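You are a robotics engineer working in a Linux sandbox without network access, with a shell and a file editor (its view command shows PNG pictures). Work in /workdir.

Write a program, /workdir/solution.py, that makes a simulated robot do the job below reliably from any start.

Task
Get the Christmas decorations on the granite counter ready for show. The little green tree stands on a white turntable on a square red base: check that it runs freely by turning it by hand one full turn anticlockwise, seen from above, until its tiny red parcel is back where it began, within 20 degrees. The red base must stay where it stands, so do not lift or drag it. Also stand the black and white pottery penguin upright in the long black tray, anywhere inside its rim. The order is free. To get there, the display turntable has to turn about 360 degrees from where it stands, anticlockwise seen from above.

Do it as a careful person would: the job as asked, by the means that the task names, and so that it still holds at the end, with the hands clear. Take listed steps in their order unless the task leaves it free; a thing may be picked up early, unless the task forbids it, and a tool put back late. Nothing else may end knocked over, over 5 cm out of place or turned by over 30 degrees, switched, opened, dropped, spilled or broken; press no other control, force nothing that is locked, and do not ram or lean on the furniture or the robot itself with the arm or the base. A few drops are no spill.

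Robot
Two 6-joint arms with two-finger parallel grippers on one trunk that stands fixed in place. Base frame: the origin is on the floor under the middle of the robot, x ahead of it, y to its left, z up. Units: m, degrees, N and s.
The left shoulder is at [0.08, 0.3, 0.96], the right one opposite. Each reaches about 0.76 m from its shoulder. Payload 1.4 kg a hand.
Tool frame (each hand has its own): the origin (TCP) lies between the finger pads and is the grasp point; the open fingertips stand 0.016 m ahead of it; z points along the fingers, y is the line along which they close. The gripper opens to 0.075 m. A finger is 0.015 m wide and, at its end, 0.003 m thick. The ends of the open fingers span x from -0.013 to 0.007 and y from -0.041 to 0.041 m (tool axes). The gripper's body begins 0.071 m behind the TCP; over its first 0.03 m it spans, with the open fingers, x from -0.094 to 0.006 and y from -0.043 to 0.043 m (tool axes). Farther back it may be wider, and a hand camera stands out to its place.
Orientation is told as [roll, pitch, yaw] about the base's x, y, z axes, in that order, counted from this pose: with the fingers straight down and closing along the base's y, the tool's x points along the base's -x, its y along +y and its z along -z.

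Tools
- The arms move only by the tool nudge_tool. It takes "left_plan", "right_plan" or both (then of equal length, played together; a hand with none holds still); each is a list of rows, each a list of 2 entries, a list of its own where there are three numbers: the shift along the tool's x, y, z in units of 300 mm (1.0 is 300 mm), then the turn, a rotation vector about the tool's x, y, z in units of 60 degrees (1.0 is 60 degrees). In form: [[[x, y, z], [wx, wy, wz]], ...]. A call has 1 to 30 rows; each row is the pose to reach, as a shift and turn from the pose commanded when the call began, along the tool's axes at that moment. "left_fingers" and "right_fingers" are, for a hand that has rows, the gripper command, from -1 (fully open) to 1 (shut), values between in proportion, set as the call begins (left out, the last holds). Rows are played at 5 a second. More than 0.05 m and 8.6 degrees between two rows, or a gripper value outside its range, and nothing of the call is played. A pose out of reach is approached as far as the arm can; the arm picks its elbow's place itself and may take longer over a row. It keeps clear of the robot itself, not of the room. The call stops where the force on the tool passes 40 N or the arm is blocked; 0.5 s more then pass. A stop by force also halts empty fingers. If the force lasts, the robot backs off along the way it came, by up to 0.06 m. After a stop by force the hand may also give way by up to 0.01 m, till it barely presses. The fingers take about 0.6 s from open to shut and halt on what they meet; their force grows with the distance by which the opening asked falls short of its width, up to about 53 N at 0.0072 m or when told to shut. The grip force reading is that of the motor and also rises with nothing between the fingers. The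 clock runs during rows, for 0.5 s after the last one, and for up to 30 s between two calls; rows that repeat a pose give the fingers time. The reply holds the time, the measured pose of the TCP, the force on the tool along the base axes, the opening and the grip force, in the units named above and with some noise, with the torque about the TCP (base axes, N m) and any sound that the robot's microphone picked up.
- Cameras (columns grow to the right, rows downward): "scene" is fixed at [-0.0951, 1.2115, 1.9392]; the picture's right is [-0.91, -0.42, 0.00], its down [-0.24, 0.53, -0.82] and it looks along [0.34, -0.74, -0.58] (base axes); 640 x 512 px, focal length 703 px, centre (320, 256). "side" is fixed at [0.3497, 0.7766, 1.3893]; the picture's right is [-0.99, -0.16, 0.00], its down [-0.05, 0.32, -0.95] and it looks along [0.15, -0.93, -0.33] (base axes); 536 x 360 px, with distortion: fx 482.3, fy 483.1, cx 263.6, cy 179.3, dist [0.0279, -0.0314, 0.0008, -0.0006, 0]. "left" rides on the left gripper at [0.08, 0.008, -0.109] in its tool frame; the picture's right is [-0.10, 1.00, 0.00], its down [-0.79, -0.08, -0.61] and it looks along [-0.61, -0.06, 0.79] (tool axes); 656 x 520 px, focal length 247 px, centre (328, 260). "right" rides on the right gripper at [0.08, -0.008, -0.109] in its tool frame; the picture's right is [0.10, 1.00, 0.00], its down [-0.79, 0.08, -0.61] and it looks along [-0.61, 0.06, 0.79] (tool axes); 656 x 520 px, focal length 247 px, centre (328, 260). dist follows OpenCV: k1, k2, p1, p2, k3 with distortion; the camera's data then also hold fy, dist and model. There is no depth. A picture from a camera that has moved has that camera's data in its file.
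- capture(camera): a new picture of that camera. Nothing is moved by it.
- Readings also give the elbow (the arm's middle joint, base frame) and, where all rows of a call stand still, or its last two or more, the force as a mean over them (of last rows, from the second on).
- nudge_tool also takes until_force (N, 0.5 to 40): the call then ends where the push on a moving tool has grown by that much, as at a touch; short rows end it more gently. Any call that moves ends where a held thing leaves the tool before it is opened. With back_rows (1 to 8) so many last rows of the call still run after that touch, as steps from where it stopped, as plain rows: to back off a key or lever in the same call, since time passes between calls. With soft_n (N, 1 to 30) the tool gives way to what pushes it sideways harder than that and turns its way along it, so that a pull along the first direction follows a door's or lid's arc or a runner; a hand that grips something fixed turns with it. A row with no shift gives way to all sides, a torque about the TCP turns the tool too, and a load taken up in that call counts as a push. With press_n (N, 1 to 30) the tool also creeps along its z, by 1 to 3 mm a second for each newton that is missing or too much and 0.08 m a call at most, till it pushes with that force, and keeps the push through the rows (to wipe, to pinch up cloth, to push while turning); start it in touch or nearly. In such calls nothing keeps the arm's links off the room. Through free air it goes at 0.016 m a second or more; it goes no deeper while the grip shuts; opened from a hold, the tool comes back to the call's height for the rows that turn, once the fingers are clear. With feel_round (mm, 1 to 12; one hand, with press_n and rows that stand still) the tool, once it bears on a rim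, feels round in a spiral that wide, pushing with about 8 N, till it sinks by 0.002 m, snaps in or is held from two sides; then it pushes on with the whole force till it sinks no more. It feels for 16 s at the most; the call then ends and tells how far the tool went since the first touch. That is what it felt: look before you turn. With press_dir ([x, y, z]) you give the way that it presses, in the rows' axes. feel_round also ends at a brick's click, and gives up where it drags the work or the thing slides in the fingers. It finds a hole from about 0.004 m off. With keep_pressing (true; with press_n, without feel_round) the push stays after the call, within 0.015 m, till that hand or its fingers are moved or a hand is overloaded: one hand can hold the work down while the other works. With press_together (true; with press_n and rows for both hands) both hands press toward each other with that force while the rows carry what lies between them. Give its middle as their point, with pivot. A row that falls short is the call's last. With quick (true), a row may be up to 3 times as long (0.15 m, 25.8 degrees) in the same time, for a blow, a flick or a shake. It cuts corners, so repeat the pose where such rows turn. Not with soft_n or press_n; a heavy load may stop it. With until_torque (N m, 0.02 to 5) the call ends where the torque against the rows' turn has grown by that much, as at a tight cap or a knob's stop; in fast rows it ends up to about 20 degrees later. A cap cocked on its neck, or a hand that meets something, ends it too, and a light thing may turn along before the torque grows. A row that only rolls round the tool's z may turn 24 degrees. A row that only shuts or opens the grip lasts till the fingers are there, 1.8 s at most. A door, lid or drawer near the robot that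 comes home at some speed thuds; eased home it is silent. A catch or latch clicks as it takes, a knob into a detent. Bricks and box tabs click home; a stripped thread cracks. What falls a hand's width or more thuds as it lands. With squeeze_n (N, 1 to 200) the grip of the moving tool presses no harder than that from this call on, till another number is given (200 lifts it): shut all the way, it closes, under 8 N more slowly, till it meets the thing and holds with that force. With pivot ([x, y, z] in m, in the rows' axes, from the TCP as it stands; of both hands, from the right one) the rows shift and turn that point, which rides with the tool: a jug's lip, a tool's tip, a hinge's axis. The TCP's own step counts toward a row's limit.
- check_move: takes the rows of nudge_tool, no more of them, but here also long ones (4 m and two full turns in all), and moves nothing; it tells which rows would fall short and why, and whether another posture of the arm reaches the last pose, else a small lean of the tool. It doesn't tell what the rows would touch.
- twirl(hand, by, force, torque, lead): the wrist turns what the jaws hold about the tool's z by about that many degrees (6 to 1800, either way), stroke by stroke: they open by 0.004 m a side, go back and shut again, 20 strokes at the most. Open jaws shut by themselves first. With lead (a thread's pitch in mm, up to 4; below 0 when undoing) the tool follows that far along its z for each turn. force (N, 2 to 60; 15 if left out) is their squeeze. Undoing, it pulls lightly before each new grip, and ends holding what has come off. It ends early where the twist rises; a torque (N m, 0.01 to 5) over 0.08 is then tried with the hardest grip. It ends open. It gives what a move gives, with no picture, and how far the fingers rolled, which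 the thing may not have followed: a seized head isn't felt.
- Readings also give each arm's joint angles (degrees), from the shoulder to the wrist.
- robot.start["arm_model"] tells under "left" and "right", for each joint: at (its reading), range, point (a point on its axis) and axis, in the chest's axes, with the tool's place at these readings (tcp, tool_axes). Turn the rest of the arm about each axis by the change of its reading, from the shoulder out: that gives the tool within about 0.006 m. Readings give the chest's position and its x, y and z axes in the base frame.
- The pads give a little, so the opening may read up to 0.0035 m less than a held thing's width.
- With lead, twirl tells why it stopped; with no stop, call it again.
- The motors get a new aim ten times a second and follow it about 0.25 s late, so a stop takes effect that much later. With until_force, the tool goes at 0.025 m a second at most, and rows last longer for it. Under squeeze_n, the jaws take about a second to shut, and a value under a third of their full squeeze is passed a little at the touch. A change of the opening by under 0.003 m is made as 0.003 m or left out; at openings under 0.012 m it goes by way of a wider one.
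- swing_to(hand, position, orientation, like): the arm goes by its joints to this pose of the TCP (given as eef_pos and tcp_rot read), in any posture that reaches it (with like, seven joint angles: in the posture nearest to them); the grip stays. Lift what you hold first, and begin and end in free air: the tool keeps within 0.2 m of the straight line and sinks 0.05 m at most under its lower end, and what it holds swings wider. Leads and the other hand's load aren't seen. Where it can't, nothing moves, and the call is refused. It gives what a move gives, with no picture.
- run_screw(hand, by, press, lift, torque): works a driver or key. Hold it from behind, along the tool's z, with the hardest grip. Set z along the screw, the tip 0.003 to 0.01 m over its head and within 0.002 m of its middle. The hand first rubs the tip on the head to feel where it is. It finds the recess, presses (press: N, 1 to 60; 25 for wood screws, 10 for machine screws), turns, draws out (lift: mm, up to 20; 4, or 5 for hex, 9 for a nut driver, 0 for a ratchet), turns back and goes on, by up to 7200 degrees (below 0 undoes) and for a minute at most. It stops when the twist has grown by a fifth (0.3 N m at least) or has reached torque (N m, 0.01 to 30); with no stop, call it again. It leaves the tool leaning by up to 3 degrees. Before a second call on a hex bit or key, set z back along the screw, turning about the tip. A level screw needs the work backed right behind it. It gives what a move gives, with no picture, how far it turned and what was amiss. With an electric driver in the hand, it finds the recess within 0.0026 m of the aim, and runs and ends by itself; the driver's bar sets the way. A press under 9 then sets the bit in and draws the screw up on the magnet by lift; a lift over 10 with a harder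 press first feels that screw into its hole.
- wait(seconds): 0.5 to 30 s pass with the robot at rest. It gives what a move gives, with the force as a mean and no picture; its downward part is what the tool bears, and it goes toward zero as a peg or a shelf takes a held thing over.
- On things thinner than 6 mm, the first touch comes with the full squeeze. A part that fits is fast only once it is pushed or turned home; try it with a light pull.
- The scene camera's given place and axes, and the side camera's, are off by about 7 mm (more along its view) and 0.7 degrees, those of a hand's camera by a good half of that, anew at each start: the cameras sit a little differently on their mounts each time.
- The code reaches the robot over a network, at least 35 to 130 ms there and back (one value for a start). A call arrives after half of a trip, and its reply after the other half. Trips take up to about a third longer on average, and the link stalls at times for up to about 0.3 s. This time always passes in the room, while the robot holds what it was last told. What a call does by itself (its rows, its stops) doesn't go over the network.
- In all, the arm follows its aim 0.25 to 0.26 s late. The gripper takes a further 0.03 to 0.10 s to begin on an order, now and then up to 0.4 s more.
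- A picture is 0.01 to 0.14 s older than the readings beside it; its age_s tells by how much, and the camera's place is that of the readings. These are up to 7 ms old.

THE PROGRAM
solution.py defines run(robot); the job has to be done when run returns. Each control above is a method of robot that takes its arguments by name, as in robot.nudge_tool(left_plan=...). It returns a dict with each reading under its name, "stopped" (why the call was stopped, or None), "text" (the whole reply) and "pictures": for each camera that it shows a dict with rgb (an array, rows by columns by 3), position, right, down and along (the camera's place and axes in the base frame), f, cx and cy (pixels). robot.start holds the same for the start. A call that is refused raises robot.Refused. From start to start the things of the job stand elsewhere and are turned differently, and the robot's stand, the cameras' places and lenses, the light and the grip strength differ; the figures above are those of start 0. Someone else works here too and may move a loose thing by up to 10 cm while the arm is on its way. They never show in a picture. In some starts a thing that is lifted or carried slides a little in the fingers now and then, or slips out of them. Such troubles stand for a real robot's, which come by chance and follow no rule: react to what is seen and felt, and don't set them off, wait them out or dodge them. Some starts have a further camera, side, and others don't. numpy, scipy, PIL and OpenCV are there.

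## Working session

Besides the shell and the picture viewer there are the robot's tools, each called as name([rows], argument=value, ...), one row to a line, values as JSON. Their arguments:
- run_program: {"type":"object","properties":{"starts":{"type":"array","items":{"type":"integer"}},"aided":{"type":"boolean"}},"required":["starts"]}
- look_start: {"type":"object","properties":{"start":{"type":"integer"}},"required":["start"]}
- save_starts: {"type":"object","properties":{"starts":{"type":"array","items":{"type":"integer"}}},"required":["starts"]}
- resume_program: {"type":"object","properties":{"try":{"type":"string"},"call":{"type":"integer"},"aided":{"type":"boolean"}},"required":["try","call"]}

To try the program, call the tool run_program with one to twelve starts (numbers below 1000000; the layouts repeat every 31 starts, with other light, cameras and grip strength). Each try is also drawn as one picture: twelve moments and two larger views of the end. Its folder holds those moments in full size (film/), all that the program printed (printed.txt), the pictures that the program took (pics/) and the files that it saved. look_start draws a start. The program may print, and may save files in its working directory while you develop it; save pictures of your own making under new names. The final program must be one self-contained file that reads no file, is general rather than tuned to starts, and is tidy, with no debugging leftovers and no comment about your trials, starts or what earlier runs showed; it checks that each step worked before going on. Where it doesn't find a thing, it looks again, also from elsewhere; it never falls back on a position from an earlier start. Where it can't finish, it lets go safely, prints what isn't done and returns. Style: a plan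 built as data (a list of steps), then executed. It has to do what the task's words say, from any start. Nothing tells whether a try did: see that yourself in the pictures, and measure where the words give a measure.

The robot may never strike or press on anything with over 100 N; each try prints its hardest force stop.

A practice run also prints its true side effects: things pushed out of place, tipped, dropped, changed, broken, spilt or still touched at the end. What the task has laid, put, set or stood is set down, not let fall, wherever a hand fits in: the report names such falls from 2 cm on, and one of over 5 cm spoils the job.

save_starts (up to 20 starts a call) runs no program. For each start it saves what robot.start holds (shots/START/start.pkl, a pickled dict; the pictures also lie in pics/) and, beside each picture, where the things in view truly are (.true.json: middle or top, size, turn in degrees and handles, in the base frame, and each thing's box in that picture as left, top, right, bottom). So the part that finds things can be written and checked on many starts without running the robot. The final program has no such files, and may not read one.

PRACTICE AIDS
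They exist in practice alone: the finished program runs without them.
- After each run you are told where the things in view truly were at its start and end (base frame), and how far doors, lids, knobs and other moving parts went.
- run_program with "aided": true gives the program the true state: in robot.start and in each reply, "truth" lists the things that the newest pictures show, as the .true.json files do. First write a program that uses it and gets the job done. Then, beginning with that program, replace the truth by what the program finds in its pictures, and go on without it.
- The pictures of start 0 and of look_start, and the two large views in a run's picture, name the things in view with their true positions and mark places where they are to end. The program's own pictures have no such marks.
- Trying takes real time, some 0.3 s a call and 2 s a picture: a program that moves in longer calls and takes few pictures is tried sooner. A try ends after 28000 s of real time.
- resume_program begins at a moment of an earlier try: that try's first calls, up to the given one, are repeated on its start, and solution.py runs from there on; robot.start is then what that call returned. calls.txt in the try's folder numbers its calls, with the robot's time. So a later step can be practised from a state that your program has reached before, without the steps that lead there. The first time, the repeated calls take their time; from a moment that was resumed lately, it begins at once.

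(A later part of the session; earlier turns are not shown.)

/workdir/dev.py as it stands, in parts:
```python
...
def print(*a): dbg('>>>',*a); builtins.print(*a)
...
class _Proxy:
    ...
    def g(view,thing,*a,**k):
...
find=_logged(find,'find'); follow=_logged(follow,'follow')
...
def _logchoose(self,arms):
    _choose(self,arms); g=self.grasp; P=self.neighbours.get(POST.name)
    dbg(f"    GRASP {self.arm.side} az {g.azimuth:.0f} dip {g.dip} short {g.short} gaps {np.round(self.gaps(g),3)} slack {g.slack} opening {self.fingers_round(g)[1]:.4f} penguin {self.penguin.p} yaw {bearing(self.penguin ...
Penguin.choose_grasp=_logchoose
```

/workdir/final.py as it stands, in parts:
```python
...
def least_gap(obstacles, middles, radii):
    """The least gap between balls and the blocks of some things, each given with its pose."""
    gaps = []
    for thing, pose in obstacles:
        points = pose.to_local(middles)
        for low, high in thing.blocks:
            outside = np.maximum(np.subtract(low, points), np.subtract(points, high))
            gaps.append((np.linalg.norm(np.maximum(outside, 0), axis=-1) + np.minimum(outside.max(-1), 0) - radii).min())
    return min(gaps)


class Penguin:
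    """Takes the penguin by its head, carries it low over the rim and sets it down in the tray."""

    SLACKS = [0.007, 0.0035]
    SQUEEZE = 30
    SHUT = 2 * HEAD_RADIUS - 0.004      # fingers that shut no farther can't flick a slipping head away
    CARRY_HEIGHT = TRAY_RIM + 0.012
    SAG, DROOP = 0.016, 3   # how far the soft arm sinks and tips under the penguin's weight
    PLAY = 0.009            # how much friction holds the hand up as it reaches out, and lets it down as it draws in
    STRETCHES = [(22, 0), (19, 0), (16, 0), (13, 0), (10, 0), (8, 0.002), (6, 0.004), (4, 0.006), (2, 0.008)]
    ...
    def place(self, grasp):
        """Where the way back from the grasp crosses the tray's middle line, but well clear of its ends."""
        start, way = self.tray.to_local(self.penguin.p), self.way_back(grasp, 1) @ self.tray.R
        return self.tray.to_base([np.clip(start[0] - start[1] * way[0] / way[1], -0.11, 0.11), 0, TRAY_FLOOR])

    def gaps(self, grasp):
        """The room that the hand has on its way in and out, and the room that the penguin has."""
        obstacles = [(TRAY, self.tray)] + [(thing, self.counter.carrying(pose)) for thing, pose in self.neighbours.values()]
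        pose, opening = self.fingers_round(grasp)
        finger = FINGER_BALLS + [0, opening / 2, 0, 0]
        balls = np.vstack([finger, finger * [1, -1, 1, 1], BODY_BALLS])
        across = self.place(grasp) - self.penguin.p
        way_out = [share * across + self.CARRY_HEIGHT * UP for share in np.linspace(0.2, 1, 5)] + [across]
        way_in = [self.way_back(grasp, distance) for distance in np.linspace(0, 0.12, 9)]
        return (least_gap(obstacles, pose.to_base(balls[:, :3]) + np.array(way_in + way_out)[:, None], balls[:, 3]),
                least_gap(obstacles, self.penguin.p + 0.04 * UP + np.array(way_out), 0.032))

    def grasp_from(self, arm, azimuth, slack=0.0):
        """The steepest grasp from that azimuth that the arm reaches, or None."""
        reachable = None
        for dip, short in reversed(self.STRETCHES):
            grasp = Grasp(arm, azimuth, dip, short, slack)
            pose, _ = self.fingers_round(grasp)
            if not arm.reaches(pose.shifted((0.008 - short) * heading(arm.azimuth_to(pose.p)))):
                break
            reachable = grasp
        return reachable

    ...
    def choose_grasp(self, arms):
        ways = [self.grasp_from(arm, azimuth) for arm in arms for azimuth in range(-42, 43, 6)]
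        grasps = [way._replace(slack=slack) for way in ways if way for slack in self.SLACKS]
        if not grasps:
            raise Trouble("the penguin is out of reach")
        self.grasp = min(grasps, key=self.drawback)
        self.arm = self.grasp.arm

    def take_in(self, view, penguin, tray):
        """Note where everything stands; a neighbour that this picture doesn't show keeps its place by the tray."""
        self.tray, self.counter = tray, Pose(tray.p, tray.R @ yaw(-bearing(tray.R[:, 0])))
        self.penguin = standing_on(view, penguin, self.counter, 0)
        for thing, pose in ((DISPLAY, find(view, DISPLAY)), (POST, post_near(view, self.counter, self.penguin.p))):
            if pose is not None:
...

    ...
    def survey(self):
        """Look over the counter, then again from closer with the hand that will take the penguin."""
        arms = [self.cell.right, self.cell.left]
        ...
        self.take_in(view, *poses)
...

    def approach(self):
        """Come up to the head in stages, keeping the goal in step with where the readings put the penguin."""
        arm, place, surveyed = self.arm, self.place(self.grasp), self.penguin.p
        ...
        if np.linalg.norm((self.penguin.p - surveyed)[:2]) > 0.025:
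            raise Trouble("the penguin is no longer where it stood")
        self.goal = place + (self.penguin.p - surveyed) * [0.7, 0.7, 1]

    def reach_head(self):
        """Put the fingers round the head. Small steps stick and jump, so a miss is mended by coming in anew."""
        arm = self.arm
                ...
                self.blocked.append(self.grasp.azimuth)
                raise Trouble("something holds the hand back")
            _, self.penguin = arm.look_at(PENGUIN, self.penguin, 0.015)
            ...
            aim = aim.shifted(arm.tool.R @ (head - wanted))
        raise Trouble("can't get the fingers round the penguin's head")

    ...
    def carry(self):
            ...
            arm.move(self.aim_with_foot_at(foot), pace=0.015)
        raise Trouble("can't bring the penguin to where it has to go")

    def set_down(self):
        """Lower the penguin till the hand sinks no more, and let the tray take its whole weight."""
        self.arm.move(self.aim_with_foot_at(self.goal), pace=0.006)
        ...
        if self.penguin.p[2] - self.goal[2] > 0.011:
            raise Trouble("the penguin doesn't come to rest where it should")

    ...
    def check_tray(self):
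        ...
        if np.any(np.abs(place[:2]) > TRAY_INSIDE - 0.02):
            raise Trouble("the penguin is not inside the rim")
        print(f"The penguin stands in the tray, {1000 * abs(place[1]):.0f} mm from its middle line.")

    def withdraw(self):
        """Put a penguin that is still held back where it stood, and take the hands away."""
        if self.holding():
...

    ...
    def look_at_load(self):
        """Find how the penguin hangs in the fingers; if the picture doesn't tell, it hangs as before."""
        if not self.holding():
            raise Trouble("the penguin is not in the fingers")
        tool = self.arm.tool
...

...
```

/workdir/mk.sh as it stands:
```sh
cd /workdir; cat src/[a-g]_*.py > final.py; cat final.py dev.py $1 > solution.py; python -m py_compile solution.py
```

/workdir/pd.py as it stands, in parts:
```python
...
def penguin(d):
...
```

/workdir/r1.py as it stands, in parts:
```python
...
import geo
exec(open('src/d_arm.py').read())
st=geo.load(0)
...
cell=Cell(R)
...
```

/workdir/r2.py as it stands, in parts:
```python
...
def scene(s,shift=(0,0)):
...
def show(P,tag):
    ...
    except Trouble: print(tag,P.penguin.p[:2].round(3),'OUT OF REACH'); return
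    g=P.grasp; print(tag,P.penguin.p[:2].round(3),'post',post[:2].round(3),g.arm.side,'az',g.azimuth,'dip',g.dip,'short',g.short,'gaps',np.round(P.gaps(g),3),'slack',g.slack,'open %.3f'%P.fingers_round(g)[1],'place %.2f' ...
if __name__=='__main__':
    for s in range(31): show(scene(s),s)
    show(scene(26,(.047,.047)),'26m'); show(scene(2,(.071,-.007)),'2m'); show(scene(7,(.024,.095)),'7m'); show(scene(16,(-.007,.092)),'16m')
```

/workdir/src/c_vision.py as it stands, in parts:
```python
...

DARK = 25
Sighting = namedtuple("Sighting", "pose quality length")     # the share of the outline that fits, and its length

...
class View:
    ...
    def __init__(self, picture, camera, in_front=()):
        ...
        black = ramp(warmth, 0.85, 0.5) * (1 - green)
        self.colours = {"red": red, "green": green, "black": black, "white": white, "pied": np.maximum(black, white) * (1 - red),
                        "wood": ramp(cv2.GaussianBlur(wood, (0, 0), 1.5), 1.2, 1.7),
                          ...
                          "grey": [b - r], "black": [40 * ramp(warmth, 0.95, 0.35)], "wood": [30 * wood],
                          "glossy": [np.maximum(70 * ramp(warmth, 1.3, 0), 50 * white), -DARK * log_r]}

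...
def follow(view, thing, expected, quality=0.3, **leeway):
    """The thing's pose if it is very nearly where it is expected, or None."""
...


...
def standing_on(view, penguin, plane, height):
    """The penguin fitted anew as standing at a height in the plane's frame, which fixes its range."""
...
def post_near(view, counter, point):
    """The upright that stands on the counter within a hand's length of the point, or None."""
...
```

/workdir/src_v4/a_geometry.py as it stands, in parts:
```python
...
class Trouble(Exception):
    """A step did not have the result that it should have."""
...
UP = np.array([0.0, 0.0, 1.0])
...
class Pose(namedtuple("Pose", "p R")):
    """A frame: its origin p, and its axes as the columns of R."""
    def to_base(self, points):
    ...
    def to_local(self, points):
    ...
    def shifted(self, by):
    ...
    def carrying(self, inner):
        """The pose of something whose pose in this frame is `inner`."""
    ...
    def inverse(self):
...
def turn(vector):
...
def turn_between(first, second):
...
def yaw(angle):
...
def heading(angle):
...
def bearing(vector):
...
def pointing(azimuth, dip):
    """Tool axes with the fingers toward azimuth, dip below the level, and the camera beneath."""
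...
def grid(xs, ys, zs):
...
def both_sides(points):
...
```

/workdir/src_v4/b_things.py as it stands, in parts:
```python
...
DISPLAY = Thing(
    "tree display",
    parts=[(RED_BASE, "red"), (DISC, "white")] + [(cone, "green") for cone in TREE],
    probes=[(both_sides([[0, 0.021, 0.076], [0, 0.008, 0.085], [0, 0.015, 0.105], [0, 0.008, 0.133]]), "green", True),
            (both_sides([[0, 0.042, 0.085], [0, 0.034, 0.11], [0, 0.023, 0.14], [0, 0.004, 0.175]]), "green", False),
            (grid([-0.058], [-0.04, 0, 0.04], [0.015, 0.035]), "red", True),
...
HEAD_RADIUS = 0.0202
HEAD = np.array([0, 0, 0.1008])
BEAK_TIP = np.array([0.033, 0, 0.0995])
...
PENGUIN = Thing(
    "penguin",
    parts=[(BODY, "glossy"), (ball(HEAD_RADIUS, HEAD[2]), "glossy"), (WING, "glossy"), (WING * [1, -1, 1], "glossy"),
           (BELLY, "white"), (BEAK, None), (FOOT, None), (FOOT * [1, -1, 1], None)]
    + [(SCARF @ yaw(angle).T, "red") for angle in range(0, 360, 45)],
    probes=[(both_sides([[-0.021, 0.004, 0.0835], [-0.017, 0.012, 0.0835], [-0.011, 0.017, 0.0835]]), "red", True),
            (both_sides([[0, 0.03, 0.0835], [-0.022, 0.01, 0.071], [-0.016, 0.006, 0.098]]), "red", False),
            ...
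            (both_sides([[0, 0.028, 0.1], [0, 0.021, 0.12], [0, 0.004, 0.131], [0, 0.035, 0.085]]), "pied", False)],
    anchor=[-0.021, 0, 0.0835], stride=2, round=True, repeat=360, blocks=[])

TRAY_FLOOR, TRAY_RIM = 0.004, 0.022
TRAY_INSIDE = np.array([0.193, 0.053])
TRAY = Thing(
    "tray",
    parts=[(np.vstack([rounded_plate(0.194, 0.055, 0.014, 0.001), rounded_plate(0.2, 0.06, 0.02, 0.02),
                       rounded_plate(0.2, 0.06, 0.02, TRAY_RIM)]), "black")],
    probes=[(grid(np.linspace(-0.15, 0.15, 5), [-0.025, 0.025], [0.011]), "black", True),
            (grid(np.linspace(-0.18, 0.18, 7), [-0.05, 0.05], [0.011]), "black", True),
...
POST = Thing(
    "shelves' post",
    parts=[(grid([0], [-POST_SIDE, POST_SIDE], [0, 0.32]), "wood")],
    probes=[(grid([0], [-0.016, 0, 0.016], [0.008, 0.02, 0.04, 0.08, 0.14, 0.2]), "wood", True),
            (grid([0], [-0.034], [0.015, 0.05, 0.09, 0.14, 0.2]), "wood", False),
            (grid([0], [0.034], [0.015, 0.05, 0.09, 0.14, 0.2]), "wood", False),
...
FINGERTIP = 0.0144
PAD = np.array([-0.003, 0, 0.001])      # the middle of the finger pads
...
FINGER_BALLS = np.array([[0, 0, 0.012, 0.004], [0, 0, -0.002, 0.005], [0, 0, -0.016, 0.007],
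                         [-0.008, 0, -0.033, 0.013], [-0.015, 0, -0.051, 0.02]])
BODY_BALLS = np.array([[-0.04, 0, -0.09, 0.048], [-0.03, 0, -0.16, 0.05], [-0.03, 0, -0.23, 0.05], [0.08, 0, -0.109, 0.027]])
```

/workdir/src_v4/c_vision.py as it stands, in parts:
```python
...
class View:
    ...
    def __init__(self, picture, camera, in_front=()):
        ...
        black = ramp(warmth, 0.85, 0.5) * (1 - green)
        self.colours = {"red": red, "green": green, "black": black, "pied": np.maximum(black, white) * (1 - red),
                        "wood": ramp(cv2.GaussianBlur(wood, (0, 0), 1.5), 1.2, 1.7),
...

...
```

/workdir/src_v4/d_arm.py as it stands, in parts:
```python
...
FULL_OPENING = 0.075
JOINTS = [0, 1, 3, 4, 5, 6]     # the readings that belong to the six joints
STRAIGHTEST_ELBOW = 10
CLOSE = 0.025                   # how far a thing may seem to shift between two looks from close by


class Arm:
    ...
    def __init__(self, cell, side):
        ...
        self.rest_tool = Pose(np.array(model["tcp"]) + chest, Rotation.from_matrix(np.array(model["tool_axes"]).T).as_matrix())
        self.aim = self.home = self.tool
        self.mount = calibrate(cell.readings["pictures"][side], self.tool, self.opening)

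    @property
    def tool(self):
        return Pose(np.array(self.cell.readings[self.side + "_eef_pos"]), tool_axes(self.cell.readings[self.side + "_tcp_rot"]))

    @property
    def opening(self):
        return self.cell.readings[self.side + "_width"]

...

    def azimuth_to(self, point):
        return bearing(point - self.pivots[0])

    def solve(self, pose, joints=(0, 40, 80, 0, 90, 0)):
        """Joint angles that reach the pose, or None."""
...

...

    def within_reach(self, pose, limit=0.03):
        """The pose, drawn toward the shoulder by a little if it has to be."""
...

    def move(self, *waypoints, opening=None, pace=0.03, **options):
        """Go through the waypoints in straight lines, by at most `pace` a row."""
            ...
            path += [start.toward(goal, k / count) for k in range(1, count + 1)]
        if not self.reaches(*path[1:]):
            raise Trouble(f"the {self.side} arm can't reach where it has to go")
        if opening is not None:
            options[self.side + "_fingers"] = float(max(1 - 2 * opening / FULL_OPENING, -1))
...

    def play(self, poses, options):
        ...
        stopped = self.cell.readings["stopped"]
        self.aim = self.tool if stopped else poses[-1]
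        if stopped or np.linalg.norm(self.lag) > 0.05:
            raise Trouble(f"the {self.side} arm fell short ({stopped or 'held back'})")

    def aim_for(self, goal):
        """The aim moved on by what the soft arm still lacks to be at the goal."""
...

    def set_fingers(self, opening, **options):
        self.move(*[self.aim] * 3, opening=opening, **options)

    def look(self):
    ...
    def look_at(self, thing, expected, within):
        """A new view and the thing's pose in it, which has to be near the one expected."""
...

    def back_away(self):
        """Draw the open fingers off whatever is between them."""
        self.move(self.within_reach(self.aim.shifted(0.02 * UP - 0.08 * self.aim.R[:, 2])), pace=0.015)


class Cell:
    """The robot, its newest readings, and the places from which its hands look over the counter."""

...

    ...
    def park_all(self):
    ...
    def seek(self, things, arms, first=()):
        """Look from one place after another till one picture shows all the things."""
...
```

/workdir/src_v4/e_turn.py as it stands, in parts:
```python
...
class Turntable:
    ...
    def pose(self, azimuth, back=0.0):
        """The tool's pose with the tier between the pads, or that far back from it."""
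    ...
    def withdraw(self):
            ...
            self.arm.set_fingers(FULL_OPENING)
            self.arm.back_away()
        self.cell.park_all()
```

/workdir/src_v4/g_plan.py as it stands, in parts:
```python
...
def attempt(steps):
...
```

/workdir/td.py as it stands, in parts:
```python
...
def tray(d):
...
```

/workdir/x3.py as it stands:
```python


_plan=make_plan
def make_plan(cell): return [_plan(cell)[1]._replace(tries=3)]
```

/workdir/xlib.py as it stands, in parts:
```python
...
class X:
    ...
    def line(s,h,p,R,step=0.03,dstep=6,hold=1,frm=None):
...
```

```bash
cd /workdir && python - <<'EOF'
s=open('src/c_vision.py').read()
s=s.replace('"black": black, "white": white, "pied"','"black": black, "pied"').replace('DARK = 25\n','').replace('-DARK * log_r','-25 * log_r')
open('src/c_vision.py','w').write(s)

s=open('src/b_things.py').read()
a=s.index('    probes=[(both_sides([[-0.021, 0.004, 0.0835]'); b=s.index('    anchor=[-0.021')
s=s[:a]+'''    probes=[(both_sides([[-0.021, 0.004, 0.0835], [-0.017, 0.012, 0.0835], [-0.011, 0.017, 0.0835],
                         [-0.006, 0.0195, 0.0845]]), "red", True),
            (both_sides([[0, 0.025, 0.0845], [0, 0.028, 0.0845]]), "red", False),
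            (both_sides([[-0.022, 0.01, 0.071], [-0.016, 0.006, 0.098]]), "red", False),
            (both_sides([[0, 0.012, 0.1], [0, 0.007, 0.112]]), "pied", True),
            (grid([0], [-0.018, 0, 0.018], [0.02, 0.035, 0.05]), "pied", True),
            (both_sides([[0, 0.004, 0.131], [0, 0.021, 0.12], [0, 0.028, 0.1], [0, 0.035, 0.085],
                         [0, 0.046, 0.06], [0, 0.04, 0.015]]), "pied", False)],
'''+s[b:]
open('src/b_things.py','w').write(s)

s=open('src/d_arm.py').read()
s=s.replace('''STRAIGHTEST_ELBOW = 10
''','''STRAIGHTEST_ELBOW = 10
FRICTION = np.array([0.2, 0.85, 0.75, 0.6, 0.45, 0.3])     # by how much each soft joint trails its aim
''')
a=s.index('    def solve('); b=s.index('    def within_reach')
s=s[:a]+'''    def chain(self, joints):
        """The tool's pose at these joint angles, and a point on each joint's axis and its direction."""
        link, pivots, axes = Pose(np.zeros(3), np.eye(3)), [], []
        for pivot, axis, R in zip(self.pivots, self.axes, turn(self.axes * np.radians(joints - self.rest_joints)[:, None])):
            pivots.append(link.to_base(pivot))
            axes.append(link.R @ axis)
            link = Pose(link.to_base(pivot - R @ pivot), link.R @ R)
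        return link.carrying(self.rest_tool), np.array(pivots), np.array(axes)

    def solve(self, pose):
        """Joint angles that reach the pose, or None."""
        joints = np.array([0.0, 40, 80, 0, 90, 0])
        for _ in range(40):
            tool, pivots, axes = self.chain(joints)
            error = np.r_[pose.p - tool.p, 0.2 * turn_between(tool.R, pose.R)]
            if np.linalg.norm(error) < 4e-4:
                return joints
            slope = np.hstack([np.cross(axes, tool.p - pivots), 0.2 * axes]).T
            step = np.degrees(np.linalg.solve(slope.T @ slope + 1e-4 * np.eye(6), slope.T @ error))
            joints = np.clip(joints + step * min(1, 20 / np.abs(step).max()), *self.limits)
        return None

    def postures(self, poses):
        postures = [self.solve(pose) for pose in poses]
        if any(joints is None for joints in postures):
            raise Trouble(f"the {self.side} arm can't reach where it has to go")
        return postures

    def reaches(self, *poses):
        return all(joints is not None and joints[2] > STRAIGHTEST_ELBOW for joints in map(self.solve, poses))

'''+s[b:]
s=s.replace('''        if not self.reaches(*path[1:]):
            raise Trouble(f"the {self.side} arm can't reach where it has to go")
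''','''        self.postures(path[1:])
''')
a=s.index('    def aim_for('); b=s.index('    def set_fingers')
s=s[:a]+'''    def steer(self, *waypoints, sag=0, **options):
        """Like move, but each joint's aim leads it by as much as friction and a load will hold it back."""
        postures, aims = self.postures([self.tool, *map(self.within_reach, waypoints)]), []
        for here, there in zip(postures, postures[1:]):
            lead = FRICTION * np.clip(2 * (there - here), -1, 1) - sag
            aims += [self.chain(joints + lead)[0] for joints in (here, there)]
        self.move(*aims, **options)

'''+s[b:]
s=s.replace('''        self.move(self.within_reach(self.aim.shifted(0.02 * UP - 0.08 * self.aim.R[:, 2])), pace=0.015)
''','''        self.steer(self.tool.shifted(way), pace=0.015)
''').replace('def back_away(self):','def back_away(self, way):')
s=s.replace('''    @property
    def lag(self):
        """How far from its aim the soft arm has come to rest."""
        return self.tool.p - self.aim.p

''','').replace('np.linalg.norm(self.lag) > 0.05','np.linalg.norm(self.tool.p - self.aim.p) > 0.06').replace('self.aim = self.home = self.tool','self.aim = self.tool')
a=s.index('    def back_away('); b=s.index('class Cell')
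s=s[:a].rstrip()+'\n\n\n'+s[b:]
open('src/d_arm.py','w').write(s)

s=open('src/e_turn.py').read()
s=s.replace('''            self.arm.back_away()
''','''            self.arm.move(self.arm.aim.shifted(0.02 * UP - 0.08 * self.arm.aim.R[:, 2]), pace=0.015)
''')
open('src/e_turn.py','w').write(s)
EOF
grep -n "home\|\.lag\|aim_for" src/*.py dev.py
```

```text
src/f_penguin.py:140:            if arm.lag @ pose.R[:, 2] < -0.019:
src/f_penguin.py:227:        return self.arm.aim_for(Pose(foot - self.level_hand @ self.in_hand.p, self.level_hand))
```

```bash
cd /workdir && python - <<'EOF'
s=open('src/d_arm.py').read()
s=s.replace('''        postures, aims = self.postures([self.tool, *map(self.within_reach, waypoints)]), []
''','''        postures, aims = [self.joints, *self.postures(map(self.within_reach, waypoints))], []
''')
s=s.replace('''    def azimuth_to(''','''    @property
    def joints(self):
        return np.array(self.cell.readings[self.side + "_joint angles"])[JOINTS]

    def azimuth_to(''')
open('src/d_arm.py','w').write(s)
EOF
cat > src/f_penguin.py <<'EOF'
# ---------------------------------------------------------------- moving the penguin

# short: by how much the pads stop short of the head's middle; sides: how far from it each open finger is
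Grasp = namedtuple("Grasp", "arm azimuth dip short sides")


def least_gap(obstacles, middles, radii):
    """The least gap between balls and the blocks of some things, each given with its pose."""
    gaps = []
    for thing, pose in obstacles:
        points = pose.to_local(middles)
        for low, high in thing.blocks:
            outside = np.maximum(np.subtract(low, points), np.subtract(points, high))
            gaps.append((np.linalg.norm(np.maximum(outside, 0), axis=-1) + np.minimum(outside.max(-1), 0) - radii).min())
    return min(gaps)


class Penguin:
    """Takes the penguin by its head, carries it low over the rim and sets it down in the tray."""

    WIDE = FULL_OPENING / 2             # clears the beak whichever way it points
    SIDES = [(WIDE, WIDE), (WIDE, 0.029), (0.029, WIDE), (WIDE, 0.024), (0.024, WIDE), (0.026, 0.026)]
    SQUEEZE = 30
    SHUT = 2 * HEAD_RADIUS - 0.004      # fingers that shut no farther can't flick a slipping head away
    CARRY_HEIGHT = TRAY_RIM + 0.012
    SAG = np.array([0, 0.9, 0.9, 2.4, 0, 0])    # by how much each joint gives under the penguin's weight

    # Dips and shortfalls for an ever farther penguin. The last two can't hold it, but are worth a closer look.
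    STRETCHES = [(22, 0), (19, 0), (16, 0), (13, 0), (10, 0), (8, 0.002), (6, 0.004), (4, 0.006), (3, 0.008),
                 (3, 0.011), (3, FINGERTIP), (3, 0.022), (3, 0.035)]

    def __init__(self, cell):
        self.cell = cell
        self.arm = self.grasp = None
        self.penguin = self.tray = self.counter = None
        self.neighbours, self.failed = {}, []
        self.origin = self.goal = self.in_hand = self.level_hand = None
        self.close_by = False

    # ---- choosing the grasp

    def fingers_round(self, grasp):
        """The tool's pose with the head between the open fingers."""
        R = self.counter.R @ pointing(grasp.azimuth, grasp.dip)
        head = PAD + [grasp.short / 4, np.subtract(*grasp.sides) / 2, grasp.short]
        return Pose(self.penguin.to_base(HEAD) - R @ head, R)

    def way_back(self, grasp, distance):
        """The shift back up the slope by which the hand comes in; a level hand's camera hangs low and needs a steep one."""
        climb = np.radians(np.interp(grasp.dip, [4, 16], [50, 27]))
        return distance * self.counter.R @ (np.sin(climb) * UP - np.cos(climb) * heading(grasp.azimuth))

    def place(self, grasp):
        """Where the way back from the grasp crosses the tray's middle line, but well clear of its ends."""
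        start, way = self.tray.to_local(self.penguin.p), self.way_back(grasp, 1) @ self.tray.R
        return self.tray.to_base([np.clip(start[0] - start[1] * way[0] / way[1], -0.11, 0.11), 0, TRAY_FLOOR])

    def gaps(self, grasp):
        """The room that the hand has on its way in and out, and the room that the penguin has."""
        obstacles = [(TRAY, self.tray)] + [(thing, self.counter.carrying(pose)) for thing, pose in self.neighbours.values()]
        finger = FINGER_BALLS + [0, sum(grasp.sides) / 2, 0, 0]
        balls = np.vstack([finger, finger * [1, -1, 1, 1], BODY_BALLS])
        across = self.place(grasp) - self.penguin.p
        way_out = [share * across + self.CARRY_HEIGHT * UP for share in np.linspace(0.2, 1, 5)] + [across]
        way_in = [self.way_back(grasp, distance) for distance in np.linspace(0, 0.12, 9)]
        hand = self.fingers_round(grasp).to_base(balls[:, :3]) + np.array(way_in + way_out)[:, None]
        return (least_gap(obstacles, hand, balls[:, 3]),
                least_gap(obstacles, self.penguin.p + 0.04 * UP + np.array(way_out), 0.032))

    def grasp_from(self, arm, azimuth, sides=SIDES[0]):
        """The steepest grasp from that azimuth that the arm reaches, or None."""
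        reachable = None
        for dip, short in reversed(self.STRETCHES):
            grasp = Grasp(arm, azimuth, dip, short, sides)
            pose = self.fingers_round(grasp)
            if not arm.reaches(pose.shifted(max(0.008 - short, 0) * heading(arm.azimuth_to(pose.p)))):
                break
            reachable = grasp
        return reachable

    def drawback(self, grasp):
        """Grows as a grasp gets tight for room, narrow, stretched, slanted, close to the beak or like one that failed."""
        pose, (hand_gap, load_gap) = self.fingers_round(grasp), self.gaps(grasp)
        room = 2000 * max(0.01 - hand_gap, 0) + 100 * max(0.03 - hand_gap, 0) + 700 * max(-load_gap, 0)
        narrow = 30000 * np.sum(np.subtract(self.WIDE, grasp.sides) ** 2)
        stretch = 1000 * grasp.short - 0.2 * grasp.dip + 20 * np.linalg.norm(pose.p - grasp.arm.pivots[0])
        slant = 0.05 * abs(grasp.azimuth) + 0.05 * abs(grasp.azimuth - grasp.arm.azimuth_to(pose.p))
        _, aside, ahead = (self.penguin.R @ (BEAK_TIP - HEAD)) @ pose.R
        beak = 200 * max(abs(aside) - HEAD_RADIUS, 0) + 400 * max(abs(aside) + 0.003 - grasp.sides[int(aside > 0)], 0)
        failed = sum(3 + max(15 - abs(grasp.azimuth - other.azimuth), 0) for other in self.failed if other.arm is grasp.arm)
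        return room + narrow + stretch + slant + beak * (ahead + grasp.short < FINGERTIP) + failed

    def choose_grasp(self, arms):
        ways = [self.grasp_from(arm, azimuth) for arm in arms for azimuth in range(-42, 43, 6)]
        grasps = [way._replace(sides=sides) for way in ways if way for sides in self.SIDES]
        if not grasps:
            raise Trouble("the penguin is out of reach")
        self.grasp = min(grasps, key=self.drawback)
        self.arm = self.grasp.arm

    def take_in(self, view, penguin, tray):
        """Note where everything stands; a neighbour that this picture doesn't show keeps its place by the tray."""
        self.tray, self.counter = tray, Pose(tray.p, tray.R @ yaw(-bearing(tray.R[:, 0])))
        self.penguin = standing_on(view, penguin, self.counter, 0)
        for thing, pose in ((DISPLAY, find(view, DISPLAY)), (POST, post_near(view, self.counter, self.penguin.p))):
            if pose is not None:
                self.neighbours[thing.name] = thing, self.counter.inverse().carrying(pose)

    # ---- steps

    def survey(self):
        """Look over the counter, then again from closer with the hand that will take the penguin."""
        arms = [self.cell.right, self.cell.left]
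        view, poses = self.cell.seek([PENGUIN, TRAY], arms)
        self.take_in(view, *poses)
        self.choose_grasp(arms)
        middle = (self.tray.p + self.place(self.grasp)) / 2
        azimuth = 0.6 * self.arm.azimuth_to(middle)
        lookout = self.arm.within_reach(Pose(middle - 0.16 * heading(azimuth) + 0.22 * UP, pointing(azimuth, 45)), 0.1)
        view, poses = self.cell.seek([PENGUIN, TRAY], [self.arm], first=[lookout])
        self.take_in(view, *poses)
        self.choose_grasp([self.arm])

    def approach(self):
        """Come up to the head in stages, keeping the goal in step with where the readings put the penguin."""
        arm, place, surveyed = self.arm, self.place(self.grasp), self.penguin.p
        self.close_by = True
        for distance, least_dip, within in ((0.125, 20, 0.045), (0.06, 0, CLOSE)):
            grasp = self.grasp._replace(dip=max(self.grasp.dip, least_dip))
            arm.steer(self.fingers_round(grasp).shifted(self.way_back(grasp, distance)), opening=sum(grasp.sides), pace=0.02)
            _, self.penguin = arm.look_at(PENGUIN, self.penguin, within)
        if np.linalg.norm((self.penguin.p - surveyed)[:2]) > 0.035:
            raise Trouble("the penguin is no longer where it stood")
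        self.goal = place + (self.penguin.p - surveyed) * [0.7, 0.7, 1]

    def reach_head(self):
        """Put the fingers round the head. Small steps stick and jump, so a miss is mended by coming in anew."""
        arm = self.arm
        self.failed.append(self.grasp)
        grasp = self.grasp_from(arm, self.grasp.azimuth, self.grasp.sides)
        if grasp is None or grasp.short > FINGERTIP:
            raise Trouble(f"the penguin is out of the {arm.side} arm's reach")
        self.grasp, aim = grasp, self.fingers_round(grasp)
        wanted = aim.to_local(self.penguin.to_base(HEAD))
        for tolerance in (0.005, 0.006, 0.007, 0.008):
            arm.steer(aim.shifted(self.way_back(grasp, 0.045)), aim, pace=0.008)
            if arm.within_reach(aim).to_local(arm.tool.p)[2] < -0.014:
                raise Trouble("something holds the hand back")
            _, self.penguin = arm.look_at(PENGUIN, self.penguin, 0.015)
            head = arm.tool.to_local(self.penguin.to_base(HEAD))
            if np.all(np.abs(head - wanted) < tolerance) and head[2] < max(FINGERTIP - 0.003, wanted[2] + 0.003):
                self.origin = self.penguin.to_base(HEAD) - self.counter.R @ HEAD
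                self.failed.pop()
                return
            aim = aim.shifted(arm.tool.R @ (head - wanted))
        raise Trouble("can't get the fingers round the penguin's head")

    def grip(self):
        arm = self.arm
        self.in_hand, self.level_hand = arm.tool.inverse().carrying(self.penguin), arm.tool.R
        arm.set_fingers(self.SHUT, squeeze_n=self.SQUEEZE)
        self.look_at_load()

    def lift(self):
        self.bring_foot(self.origin + self.CARRY_HEIGHT * UP, [0.04, 0.04, 0.006], pace=0.01)

    def carry(self):
        self.bring_foot(np.r_[self.goal[:2], self.origin[2] + self.CARRY_HEIGHT], [0.012, 0.015, 0.015], pace=0.015)

    def set_down(self):
        """Lower the penguin till the hand sinks no more, and let the tray take its whole weight."""
        self.arm.steer(self.hand_for(self.goal), sag=self.SAG, pace=0.006)
        self.lower()
        self.look_at_load()
        if self.penguin.p[2] - self.goal[2] > 0.011:
            raise Trouble("the penguin doesn't come to rest where it should")

    def let_go(self):
        arm = self.arm
        if self.in_hand is not None:
            arm.set_fingers(max(sum(self.grasp.sides), arm.opening + 0.012))
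            self.in_hand = None
        arm.steer(arm.tool.shifted(self.way_back(self.grasp, 0.09)), pace=0.015)
        self.close_by = False

    def check_tray(self):
        view, (penguin, tray) = self.cell.seek([PENGUIN, TRAY], [self.arm])
        place = tray.to_local(standing_on(view, penguin, tray, TRAY_FLOOR).p)
        if np.any(np.abs(place[:2]) > TRAY_INSIDE - 0.02):
            raise Trouble("the penguin is not inside the rim")
        print(f"The penguin stands in the tray, {1000 * abs(place[1]):.0f} mm from its middle line.")

    def withdraw(self):
        """Put a penguin that is still held back where it stood, and take the hands away."""
        if self.holding():
            self.goal = self.origin
            if not attempt([self.carry, self.set_down]) and self.holding():
                attempt([self.lower])
        if self.close_by:
            self.let_go()
        self.cell.park_all()

    # ---- the penguin in the hand

    def holding(self):
        return self.in_hand is not None and self.arm.opening > self.SHUT + 0.002

    def look_at_load(self):
        """Find how the penguin hangs in the fingers; if the picture doesn't tell, it hangs as before."""
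        if not self.holding():
            raise Trouble("the penguin is not in the fingers")
        tool = self.arm.tool
        expected = tool.carrying(self.in_hand)
        self.penguin = follow(self.arm.look(), PENGUIN, expected, shift=(0.003, 0.003, 0.006), lean=2) or expected
        self.in_hand = tool.inverse().carrying(self.penguin)

    def hand_for(self, foot):
        """The tool's pose that puts the penguin's foot there, with the hand turned as when it took hold."""
        return self.arm.within_reach(Pose(foot - self.level_hand @ self.in_hand.p, self.level_hand))

    def bring_foot(self, foot, tolerance, pace):
        """Move the penguin till its foot is seen there."""
        miss = np.zeros(3)
        for _ in range(3):
            goal = self.hand_for(foot)
            self.arm.steer(goal.shifted(-miss), sag=self.SAG, pace=pace)
            miss += self.arm.tool.p - goal.p
            self.look_at_load()
            if np.all(np.abs(self.penguin.p - foot) < tolerance):
                return
        raise Trouble("can't bring the penguin to where it has to go")

    def lower(self):
        arm, stalls = self.arm, 0
        for _ in range(20):
            height = arm.tool.p[2]
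            arm.move(arm.aim.shifted(-0.005 * UP))
            stalls = stalls + 1 if height - arm.tool.p[2] < 0.0015 else 0
            if stalls == 2:
                break
        arm.move(arm.within_reach(arm.tool))


EOF
sed -i 's/ slack {g.slack} opening {self.fingers_round(g)\[1\]:.4f}/ sides {g.sides}/' dev.py
python - <<'EOF'
s=open('/workdir/r2.py').read()
s=s.replace("'slack',g.slack,'open %.3f'%P.fingers_round(g)[1],","'sides',g.sides,")
s=s.replace("show(scene(26,","show(scene(5,(.056,.017)),'5m'); P=scene(21); P.penguin=Pose(np.array([.801,-.11,.934]),P.penguin.R); show(P,'21m'); show(scene(30,(.039,-.086)),'30m'); show(scene(26,")
open('/workdir/r2.py','w').write(s)
EOF
OMP_NUM_THREADS=1 python r2.py; sh mk.sh x3.py
```

```text
0 [ 0.682 -0.059] post [ 0.004 -0.109] right az 6 dip 22 short 0 gaps [0.034 0.008] sides (0.0375, 0.0375) place 0.06 t 1.1
1 [ 0.648 -0.027] post [ 0.038 -0.041] left az -30 dip 22 short 0 gaps [0.028 0.008] sides (0.0375, 0.0375) place -0.07 t 0.9
2 [ 0.675 -0.042] post [ 0.011 -0.075] right az 0 dip 22 short 0 gaps [0.01  0.008] sides (0.0375, 0.0375) place -0.07 t 0.8
3 [0.669 0.001] post [ 0.017 -0.118] left az -24 dip 22 short 0 gaps [0.034 0.008] sides (0.0375, 0.0375) place -0.07 t 1.2
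4 [0.675 0.027] post [ 0.011 -0.094] left az -24 dip 22 short 0 gaps [0.031 0.008] sides (0.0375, 0.0375) place -0.11 t 1.0
5 [ 0.683 -0.006] post [ 0.003 -0.062] left az -42 dip 19 short 0 gaps [0.01  0.008] sides (0.0375, 0.0375) place -0.11 t 1.1
6 [0.678 0.005] post [ 0.008 -0.073] left az -30 dip 22 short 0 gaps [0.012 0.008] sides (0.0375, 0.0375) place -0.11 t 1.1
7 [ 0.727 -0.164] post [ 0.009 -0.054] right az -30 dip 10 short 0 gaps [0.007 0.008] sides (0.0375, 0.0375) place -0.11 t 0.9
8 [ 0.686 -0.092] post [ 0.    -0.076] right az 0 dip 22 short 0 gaps [0.01  0.008] sides (0.0375, 0.0375) place 0.05 t 1.1
9 [ 0.686 -0.08 ] post [ 0.    -0.188] right az 0 dip 22 short 0 gaps [0.034 0.008] sides (0.0375, 0.0375) place -0.08 t 1.0
10 [ 0.686 -0.007] post [ 0.    -0.061] left az -6 dip 16 short 0 gaps [0.008 0.008] sides (0.024, 0.0375) place -0.07 t 1.1
11 [ 0.673 -0.154] post [ 0.013 -0.114] right az 0 dip 22 short 0 gaps [0.031 0.008] sides (0.0375, 0.0375) place -0.09 t 0.9
12 [ 0.685 -0.123] post [ 0.001 -0.145] right az 12 dip 22 short 0 gaps [0.034 0.008] sides (0.0375, 0.0375) place -0.07 t 0.9
13 [0.721 0.054] post [ 0.015 -0.172] left az -6 dip 16 short 0 gaps [0.012 0.008] sides (0.0375, 0.0375) place 0.11 t 0.6
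14 [0.686 0.021] post [ 0.    -0.089] left az -24 dip 22 short 0 gaps [0.023 0.008] sides (0.0375, 0.0375) place 0.04 t 0.8
15 [ 0.678 -0.039] post [ 0.008 -0.078] right az 6 dip 22 short 0 gaps [0.012 0.008] sides (0.0375, 0.0375) place 0.06 t 0.9
16 [0.668 0.09 ] post [ 0.018 -0.208] left az 0 dip 22 short 0 gaps [0.029 0.008] sides (0.0375, 0.0375) place -0.11 t 1.0
17 [ 0.648 -0.118] post [0.038 0.001] right az 0 dip 22 short 0 gaps [0.02  0.008] sides (0.0375, 0.0375) place -0.02 t 1.1
18 [ 0.68  -0.033] post [ 0.006 -0.084] right az 0 dip 22 short 0 gaps [0.019 0.008] sides (0.0375, 0.0375) place -0.00 t 1.3
19 [ 0.677 -0.034] post [ 0.009 -0.134] right az 0 dip 22 short 0 gaps [0.033 0.008] sides (0.0375, 0.0375) place -0.07 t 1.1
20 [ 0.689 -0.13 ] post [-0.003 -0.138] right az 12 dip 22 short 0 gaps [0.034 0.008] sides (0.0375, 0.0375) place -0.05 t 1.1
21 [ 0.729 -0.127] post [ 0.007 -0.091] right az -6 dip 19 short 0 gaps [0.025 0.008] sides (0.0375, 0.0375) place -0.05 t 0.8
22 [ 0.668 -0.05 ] post [ 0.018 -0.067] left az -30 dip 19 short 0 gaps [0.018 0.008] sides (0.0375, 0.0375) place -0.08 t 1.1
23 [ 0.688 -0.072] post [-0.002 -0.196] right az 18 dip 22 short 0 gaps [0.033 0.008] sides (0.0375, 0.0375) place -0.08 t 1.0
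24 [ 0.708 -0.114] post [0.028 0.046] right az 42 dip 22 short 0 gaps [0.022 0.008] sides (0.0375, 0.0375) place 0.09 t 0.9
25 [ 0.739 -0.152] post [-0.003 -0.066] right az 0 dip 19 short 0 gaps [0.012 0.008] sides (0.024, 0.0375) place -0.01 t 0.9
26 [ 0.738 -0.011] post [-0.002 -0.057] right az 12 dip 8 short 0.002 gaps [-0.     0.001] sides (0.024, 0.0375) place 0.05 t 0.9
27 [0.655 0.019] post [ 0.031 -0.087] left az -24 dip 22 short 0 gaps [0.028 0.008] sides (0.0375, 0.0375) place -0.11 t 1.1
28 [0.676 0.068] post [ 0.01  -0.136] left az -18 dip 22 short 0 gaps [0.034 0.008] sides (0.0375, 0.0375) place -0.11 t 1.1
29 [ 0.648 -0.06 ] post [ 0.038 -0.008] right az 0 dip 22 short 0 gaps [0.018 0.008] sides (0.0375, 0.0375) place -0.02 t 1.1
30 [ 0.67  -0.129] post [0.016 0.062] right az 24 dip 22 short 0 gaps [0.011 0.008] sides (0.0375, 0.0375) place 0.10 t 0.9
5m [0.739 0.011] post [-0.053 -0.078] left az -36 dip 8 short 0.002 gaps [0.006 0.008] sides (0.029, 0.0375) place -0.11 t 0.7
21m [ 0.801 -0.11 ] post [-0.065 -0.108] right az 18 dip 3 short 0.008 gaps [-0.005  0.008] sides (0.0375, 0.0375) place 0.01 t 0.4
30m [ 0.709 -0.215] post [-0.023  0.148] right az 0 dip 22 short 0 gaps [0.024 0.008] sides (0.0375, 0.0375) place 0.11 t 0.6
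26m [0.785 0.036] post [-0.049 -0.104] left az -42 dip 3 short 0.035 gaps [0.005 0.008] sides (0.029, 0.0375) place -0.11 t 0.5
2m [ 0.746 -0.049] post [-0.06  -0.068] right az 0 dip 8 short 0.002 gaps [-0.008  0.008] sides (0.029, 0.0375) place -0.06 t 0.6
7m [ 0.751 -0.069] post [-0.015 -0.149] right az 6 dip 10 short 0 gaps [0.002 0.008] sides (0.0375, 0.0375) place -0.11 t 0.8
16m [0.661 0.182] post [ 0.025 -0.3  ] left az 24 dip 22 short 0 gaps [0.016 0.008] sides (0.0375, 0.0375) place -0.11 t 0.8
```

```bash
cd /workdir && python - <<'EOF'
s=open('src/f_penguin.py').read()
a=s.index('def least_gap'); b=s.index('class Penguin')
s=s[:a]+'''def gap(thing, pose, middles, radii):
    """The least gap between some balls and the thing's blocks."""
    points, (low, high) = pose.to_local(middles)[..., None, :], np.transpose(thing.blocks, (1, 0, 2))
    outside = np.maximum(low - points, points - high)
    return ((np.linalg.norm(np.maximum(outside, 0), axis=-1) + np.minimum(outside.max(-1), 0)).min(-1) - radii).min()


'''+s[b:]
s=s.replace('''        head = PAD + [grasp.short / 4, np.subtract(*grasp.sides) / 2, grasp.short]
''','''        head = PAD + [np.interp(grasp.dip, [10, 16], [0.003, 0]), np.subtract(*grasp.sides) / 2, grasp.short]
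''')
s=s.replace('''"""The tool's pose with the head between the open fingers."""''','''"""The tool's pose with the head between the open fingers; a level hand takes it a little higher."""''')
s=s.replace('''"""The room that the hand has on its way in and out, and the room that the penguin has."""''','''"""By each obstacle: the room that the hand has on its way in and out, and the room that the penguin has."""''')
s=s.replace('''        return (least_gap(obstacles, hand, balls[:, 3]),
                least_gap(obstacles, self.penguin.p + 0.04 * UP + np.array(way_out), 0.032))
''','''        load = self.penguin.p + 0.04 * UP + np.array(way_out)
        return [(gap(*obstacle, hand, balls[:, 3]), gap(*obstacle, load, 0.032)) for obstacle in obstacles]
''')
s=s.replace('''        pose, (hand_gap, load_gap) = self.fingers_round(grasp), self.gaps(grasp)
        room = 2000 * max(0.01 - hand_gap, 0) + 100 * max(0.03 - hand_gap, 0) + 700 * max(-load_gap, 0)
''','''        pose = self.fingers_round(grasp)
        room = sum(2000 * max(0.01 - hand, 0) + 100 * max(0.03 - hand, 0) + 700 * max(-load, 0) for hand, load in self.gaps(grasp))
''')
open('src/f_penguin.py','w').write(s)
EOF
sed -i "s/np.round(P.gaps(g),3)/(1000*np.array(P.gaps(g))).round().T.ravel()/" r2.py; sed -i "s/{np.round(self.gaps(g),3)}/{(1000*np.array(self.gaps(g))).round().T.ravel()}/" dev.py
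OMP_NUM_THREADS=1 python r2.py | awk 'NR==3||NR==6||NR==8||NR==11||NR==14||NR>24'; sh mk.sh x3.py
```

```text
2 [ 0.675 -0.042] post [ 0.011 -0.075] right az 0 dip 22 short 0 gaps [ 32. 125.  10.   8. 141.  27.] sides (0.0375, 0.0375) place -0.07 t 0.9
5 [ 0.683 -0.006] post [ 0.003 -0.062] left az -42 dip 19 short 0 gaps [ 13.  19.  10.   8. 101.  22.] sides (0.0375, 0.0375) place -0.11 t 1.1
7 [ 0.727 -0.164] post [ 0.009 -0.054] right az -24 dip 13 short 0 gaps [ 15.  59.   3.   8. 101.  14.] sides (0.0375, 0.0375) place -0.11 t 0.8
10 [ 0.686 -0.007] post [ 0.    -0.061] left az -6 dip 16 short 0 gaps [ 20. 136.   8.   8. 158.  12.] sides (0.024, 0.0375) place -0.07 t 1.0
13 [0.721 0.054] post [ 0.015 -0.172] left az -6 dip 16 short 0 gaps [ 12. 111. 101.   8. 142. 111.] sides (0.0375, 0.0375) place 0.11 t 0.7
24 [ 0.708 -0.114] post [0.028 0.046] right az 42 dip 22 short 0 gaps [ 22. 188.  34.   8. 215.  33.] sides (0.0375, 0.0375) place 0.09 t 0.6
25 [ 0.739 -0.152] post [-0.003 -0.066] right az 0 dip 19 short 0 gaps [ 27. 186.  12.   8. 205.  13.] sides (0.024, 0.0375) place -0.01 t 0.6
26 [ 0.738 -0.011] post [-0.002 -0.057] right az 6 dip 6 short 0.004 gaps [  2. 223.   3.   8. 245.   4.] sides (0.024, 0.0375) place 0.03 t 0.6
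27 [0.655 0.019] post [ 0.031 -0.087] left az -24 dip 22 short 0 gaps [ 28.  66.  35.   8. 101.  53.] sides (0.0375, 0.0375) place -0.11 t 0.7
28 [0.676 0.068] post [ 0.01  -0.136] left az -18 dip 22 short 0 gaps [ 34.  60.  70.   8. 101.  86.] sides (0.0375, 0.0375) place -0.11 t 0.7
29 [ 0.648 -0.06 ] post [ 0.038 -0.008] right az 0 dip 22 short 0 gaps [ 20. 174.  18.   8. 193.  18.] sides (0.0375, 0.0375) place -0.02 t 0.7
30 [ 0.67  -0.129] post [0.016 0.062] right az 24 dip 22 short 0 gaps [ 34. 252.  11.   8. 270.  26.] sides (0.0375, 0.0375) place 0.10 t 0.6
5m [0.739 0.011] post [-0.053 -0.078] left az -36 dip 6 short 0.004 gaps [  6.  12.  23.   8. 101.  31.] sides (0.029, 0.0375) place -0.11 t 0.6
21m [ 0.801 -0.11 ] post [-0.065 -0.108] right az 12 dip 3 short 0.008 gaps [ -6. 163.   9.   8. 183.  35.] sides (0.0375, 0.0375) place -0.01 t 0.4
30m [ 0.709 -0.215] post [-0.023  0.148] right az 0 dip 22 short 0 gaps [ 24. 300.  67.   8. 321.  87.] sides (0.0375, 0.0375) place 0.11 t 0.5
26m [0.785 0.036] post [-0.049 -0.104] left az -24 dip 3 short 0.0144 gaps [ -7.  72.  43.   8. 110.  64.] sides (0.0375, 0.0375) place -0.11 t 0.4
2m [ 0.746 -0.049] post [-0.06  -0.068] left az -36 dip 3 short 0.0144 gaps [  0.  12.  13.   8. 101.  22.] sides (0.0375, 0.0375) place -0.11 t 0.5
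7m [ 0.751 -0.069] post [-0.015 -0.149] right az 12 dip 10 short 0 gaps [ 2. 51. 60.  8. 69. 77.] sides (0.0375, 0.0375) place -0.11 t 0.7
16m [0.661 0.182] post [ 0.025 -0.3  ] left az 30 dip 22 short 0 gaps [ 28.  18. 160.   8.  12. 174.] sides (0.0375, 0.0375) place -0.11 t 0.7
```

```bash
cd /workdir && sed -i 's/stretch = 1000 \* grasp.short - /stretch = 1000 * grasp.short * (1 + 100 * grasp.short) - /' src/f_penguin.py && OMP_NUM_THREADS=1 python r2.py | awk 'NR==8||NR==27||NR>31'; sh mk.sh x3.py
```

```text
7 [ 0.727 -0.164] post [ 0.009 -0.054] right az -24 dip 13 short 0 gaps [ 15.  59.   3.   8. 101.  14.] sides (0.0375, 0.0375) place -0.11 t 0.5
26 [ 0.738 -0.011] post [-0.002 -0.057] right az 6 dip 6 short 0.004 gaps [  2. 223.   3.   8. 245.   4.] sides (0.024, 0.0375) place 0.03 t 0.8
5m [0.739 0.011] post [-0.053 -0.078] left az -36 dip 6 short 0.004 gaps [  6.  12.  23.   8. 101.  31.] sides (0.029, 0.0375) place -0.11 t 0.7
21m [ 0.801 -0.11 ] post [-0.065 -0.108] right az 12 dip 3 short 0.008 gaps [ -6. 163.   9.   8. 183.  35.] sides (0.0375, 0.0375) place -0.01 t 0.5
30m [ 0.709 -0.215] post [-0.023  0.148] right az 0 dip 22 short 0 gaps [ 24. 300.  67.   8. 321.  87.] sides (0.0375, 0.0375) place 0.11 t 0.6
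26m [0.785 0.036] post [-0.049 -0.104] left az -24 dip 3 short 0.0144 gaps [ -7.  72.  43.   8. 110.  64.] sides (0.0375, 0.0375) place -0.11 t 0.5
2m [ 0.746 -0.049] post [-0.06  -0.068] left az -36 dip 3 short 0.0144 gaps [  0.  12.  13.   8. 101.  22.] sides (0.0375, 0.0375) place -0.11 t 0.7
7m [ 0.751 -0.069] post [-0.015 -0.149] right az 12 dip 10 short 0 gaps [ 2. 51. 60.  8. 69. 77.] sides (0.0375, 0.0375) place -0.11 t 0.6
16m [0.661 0.182] post [ 0.025 -0.3  ] left az 30 dip 22 short 0 gaps [ 28.  18. 160.   8.  12. 174.] sides (0.0375, 0.0375) place -0.11 t 0.6
```

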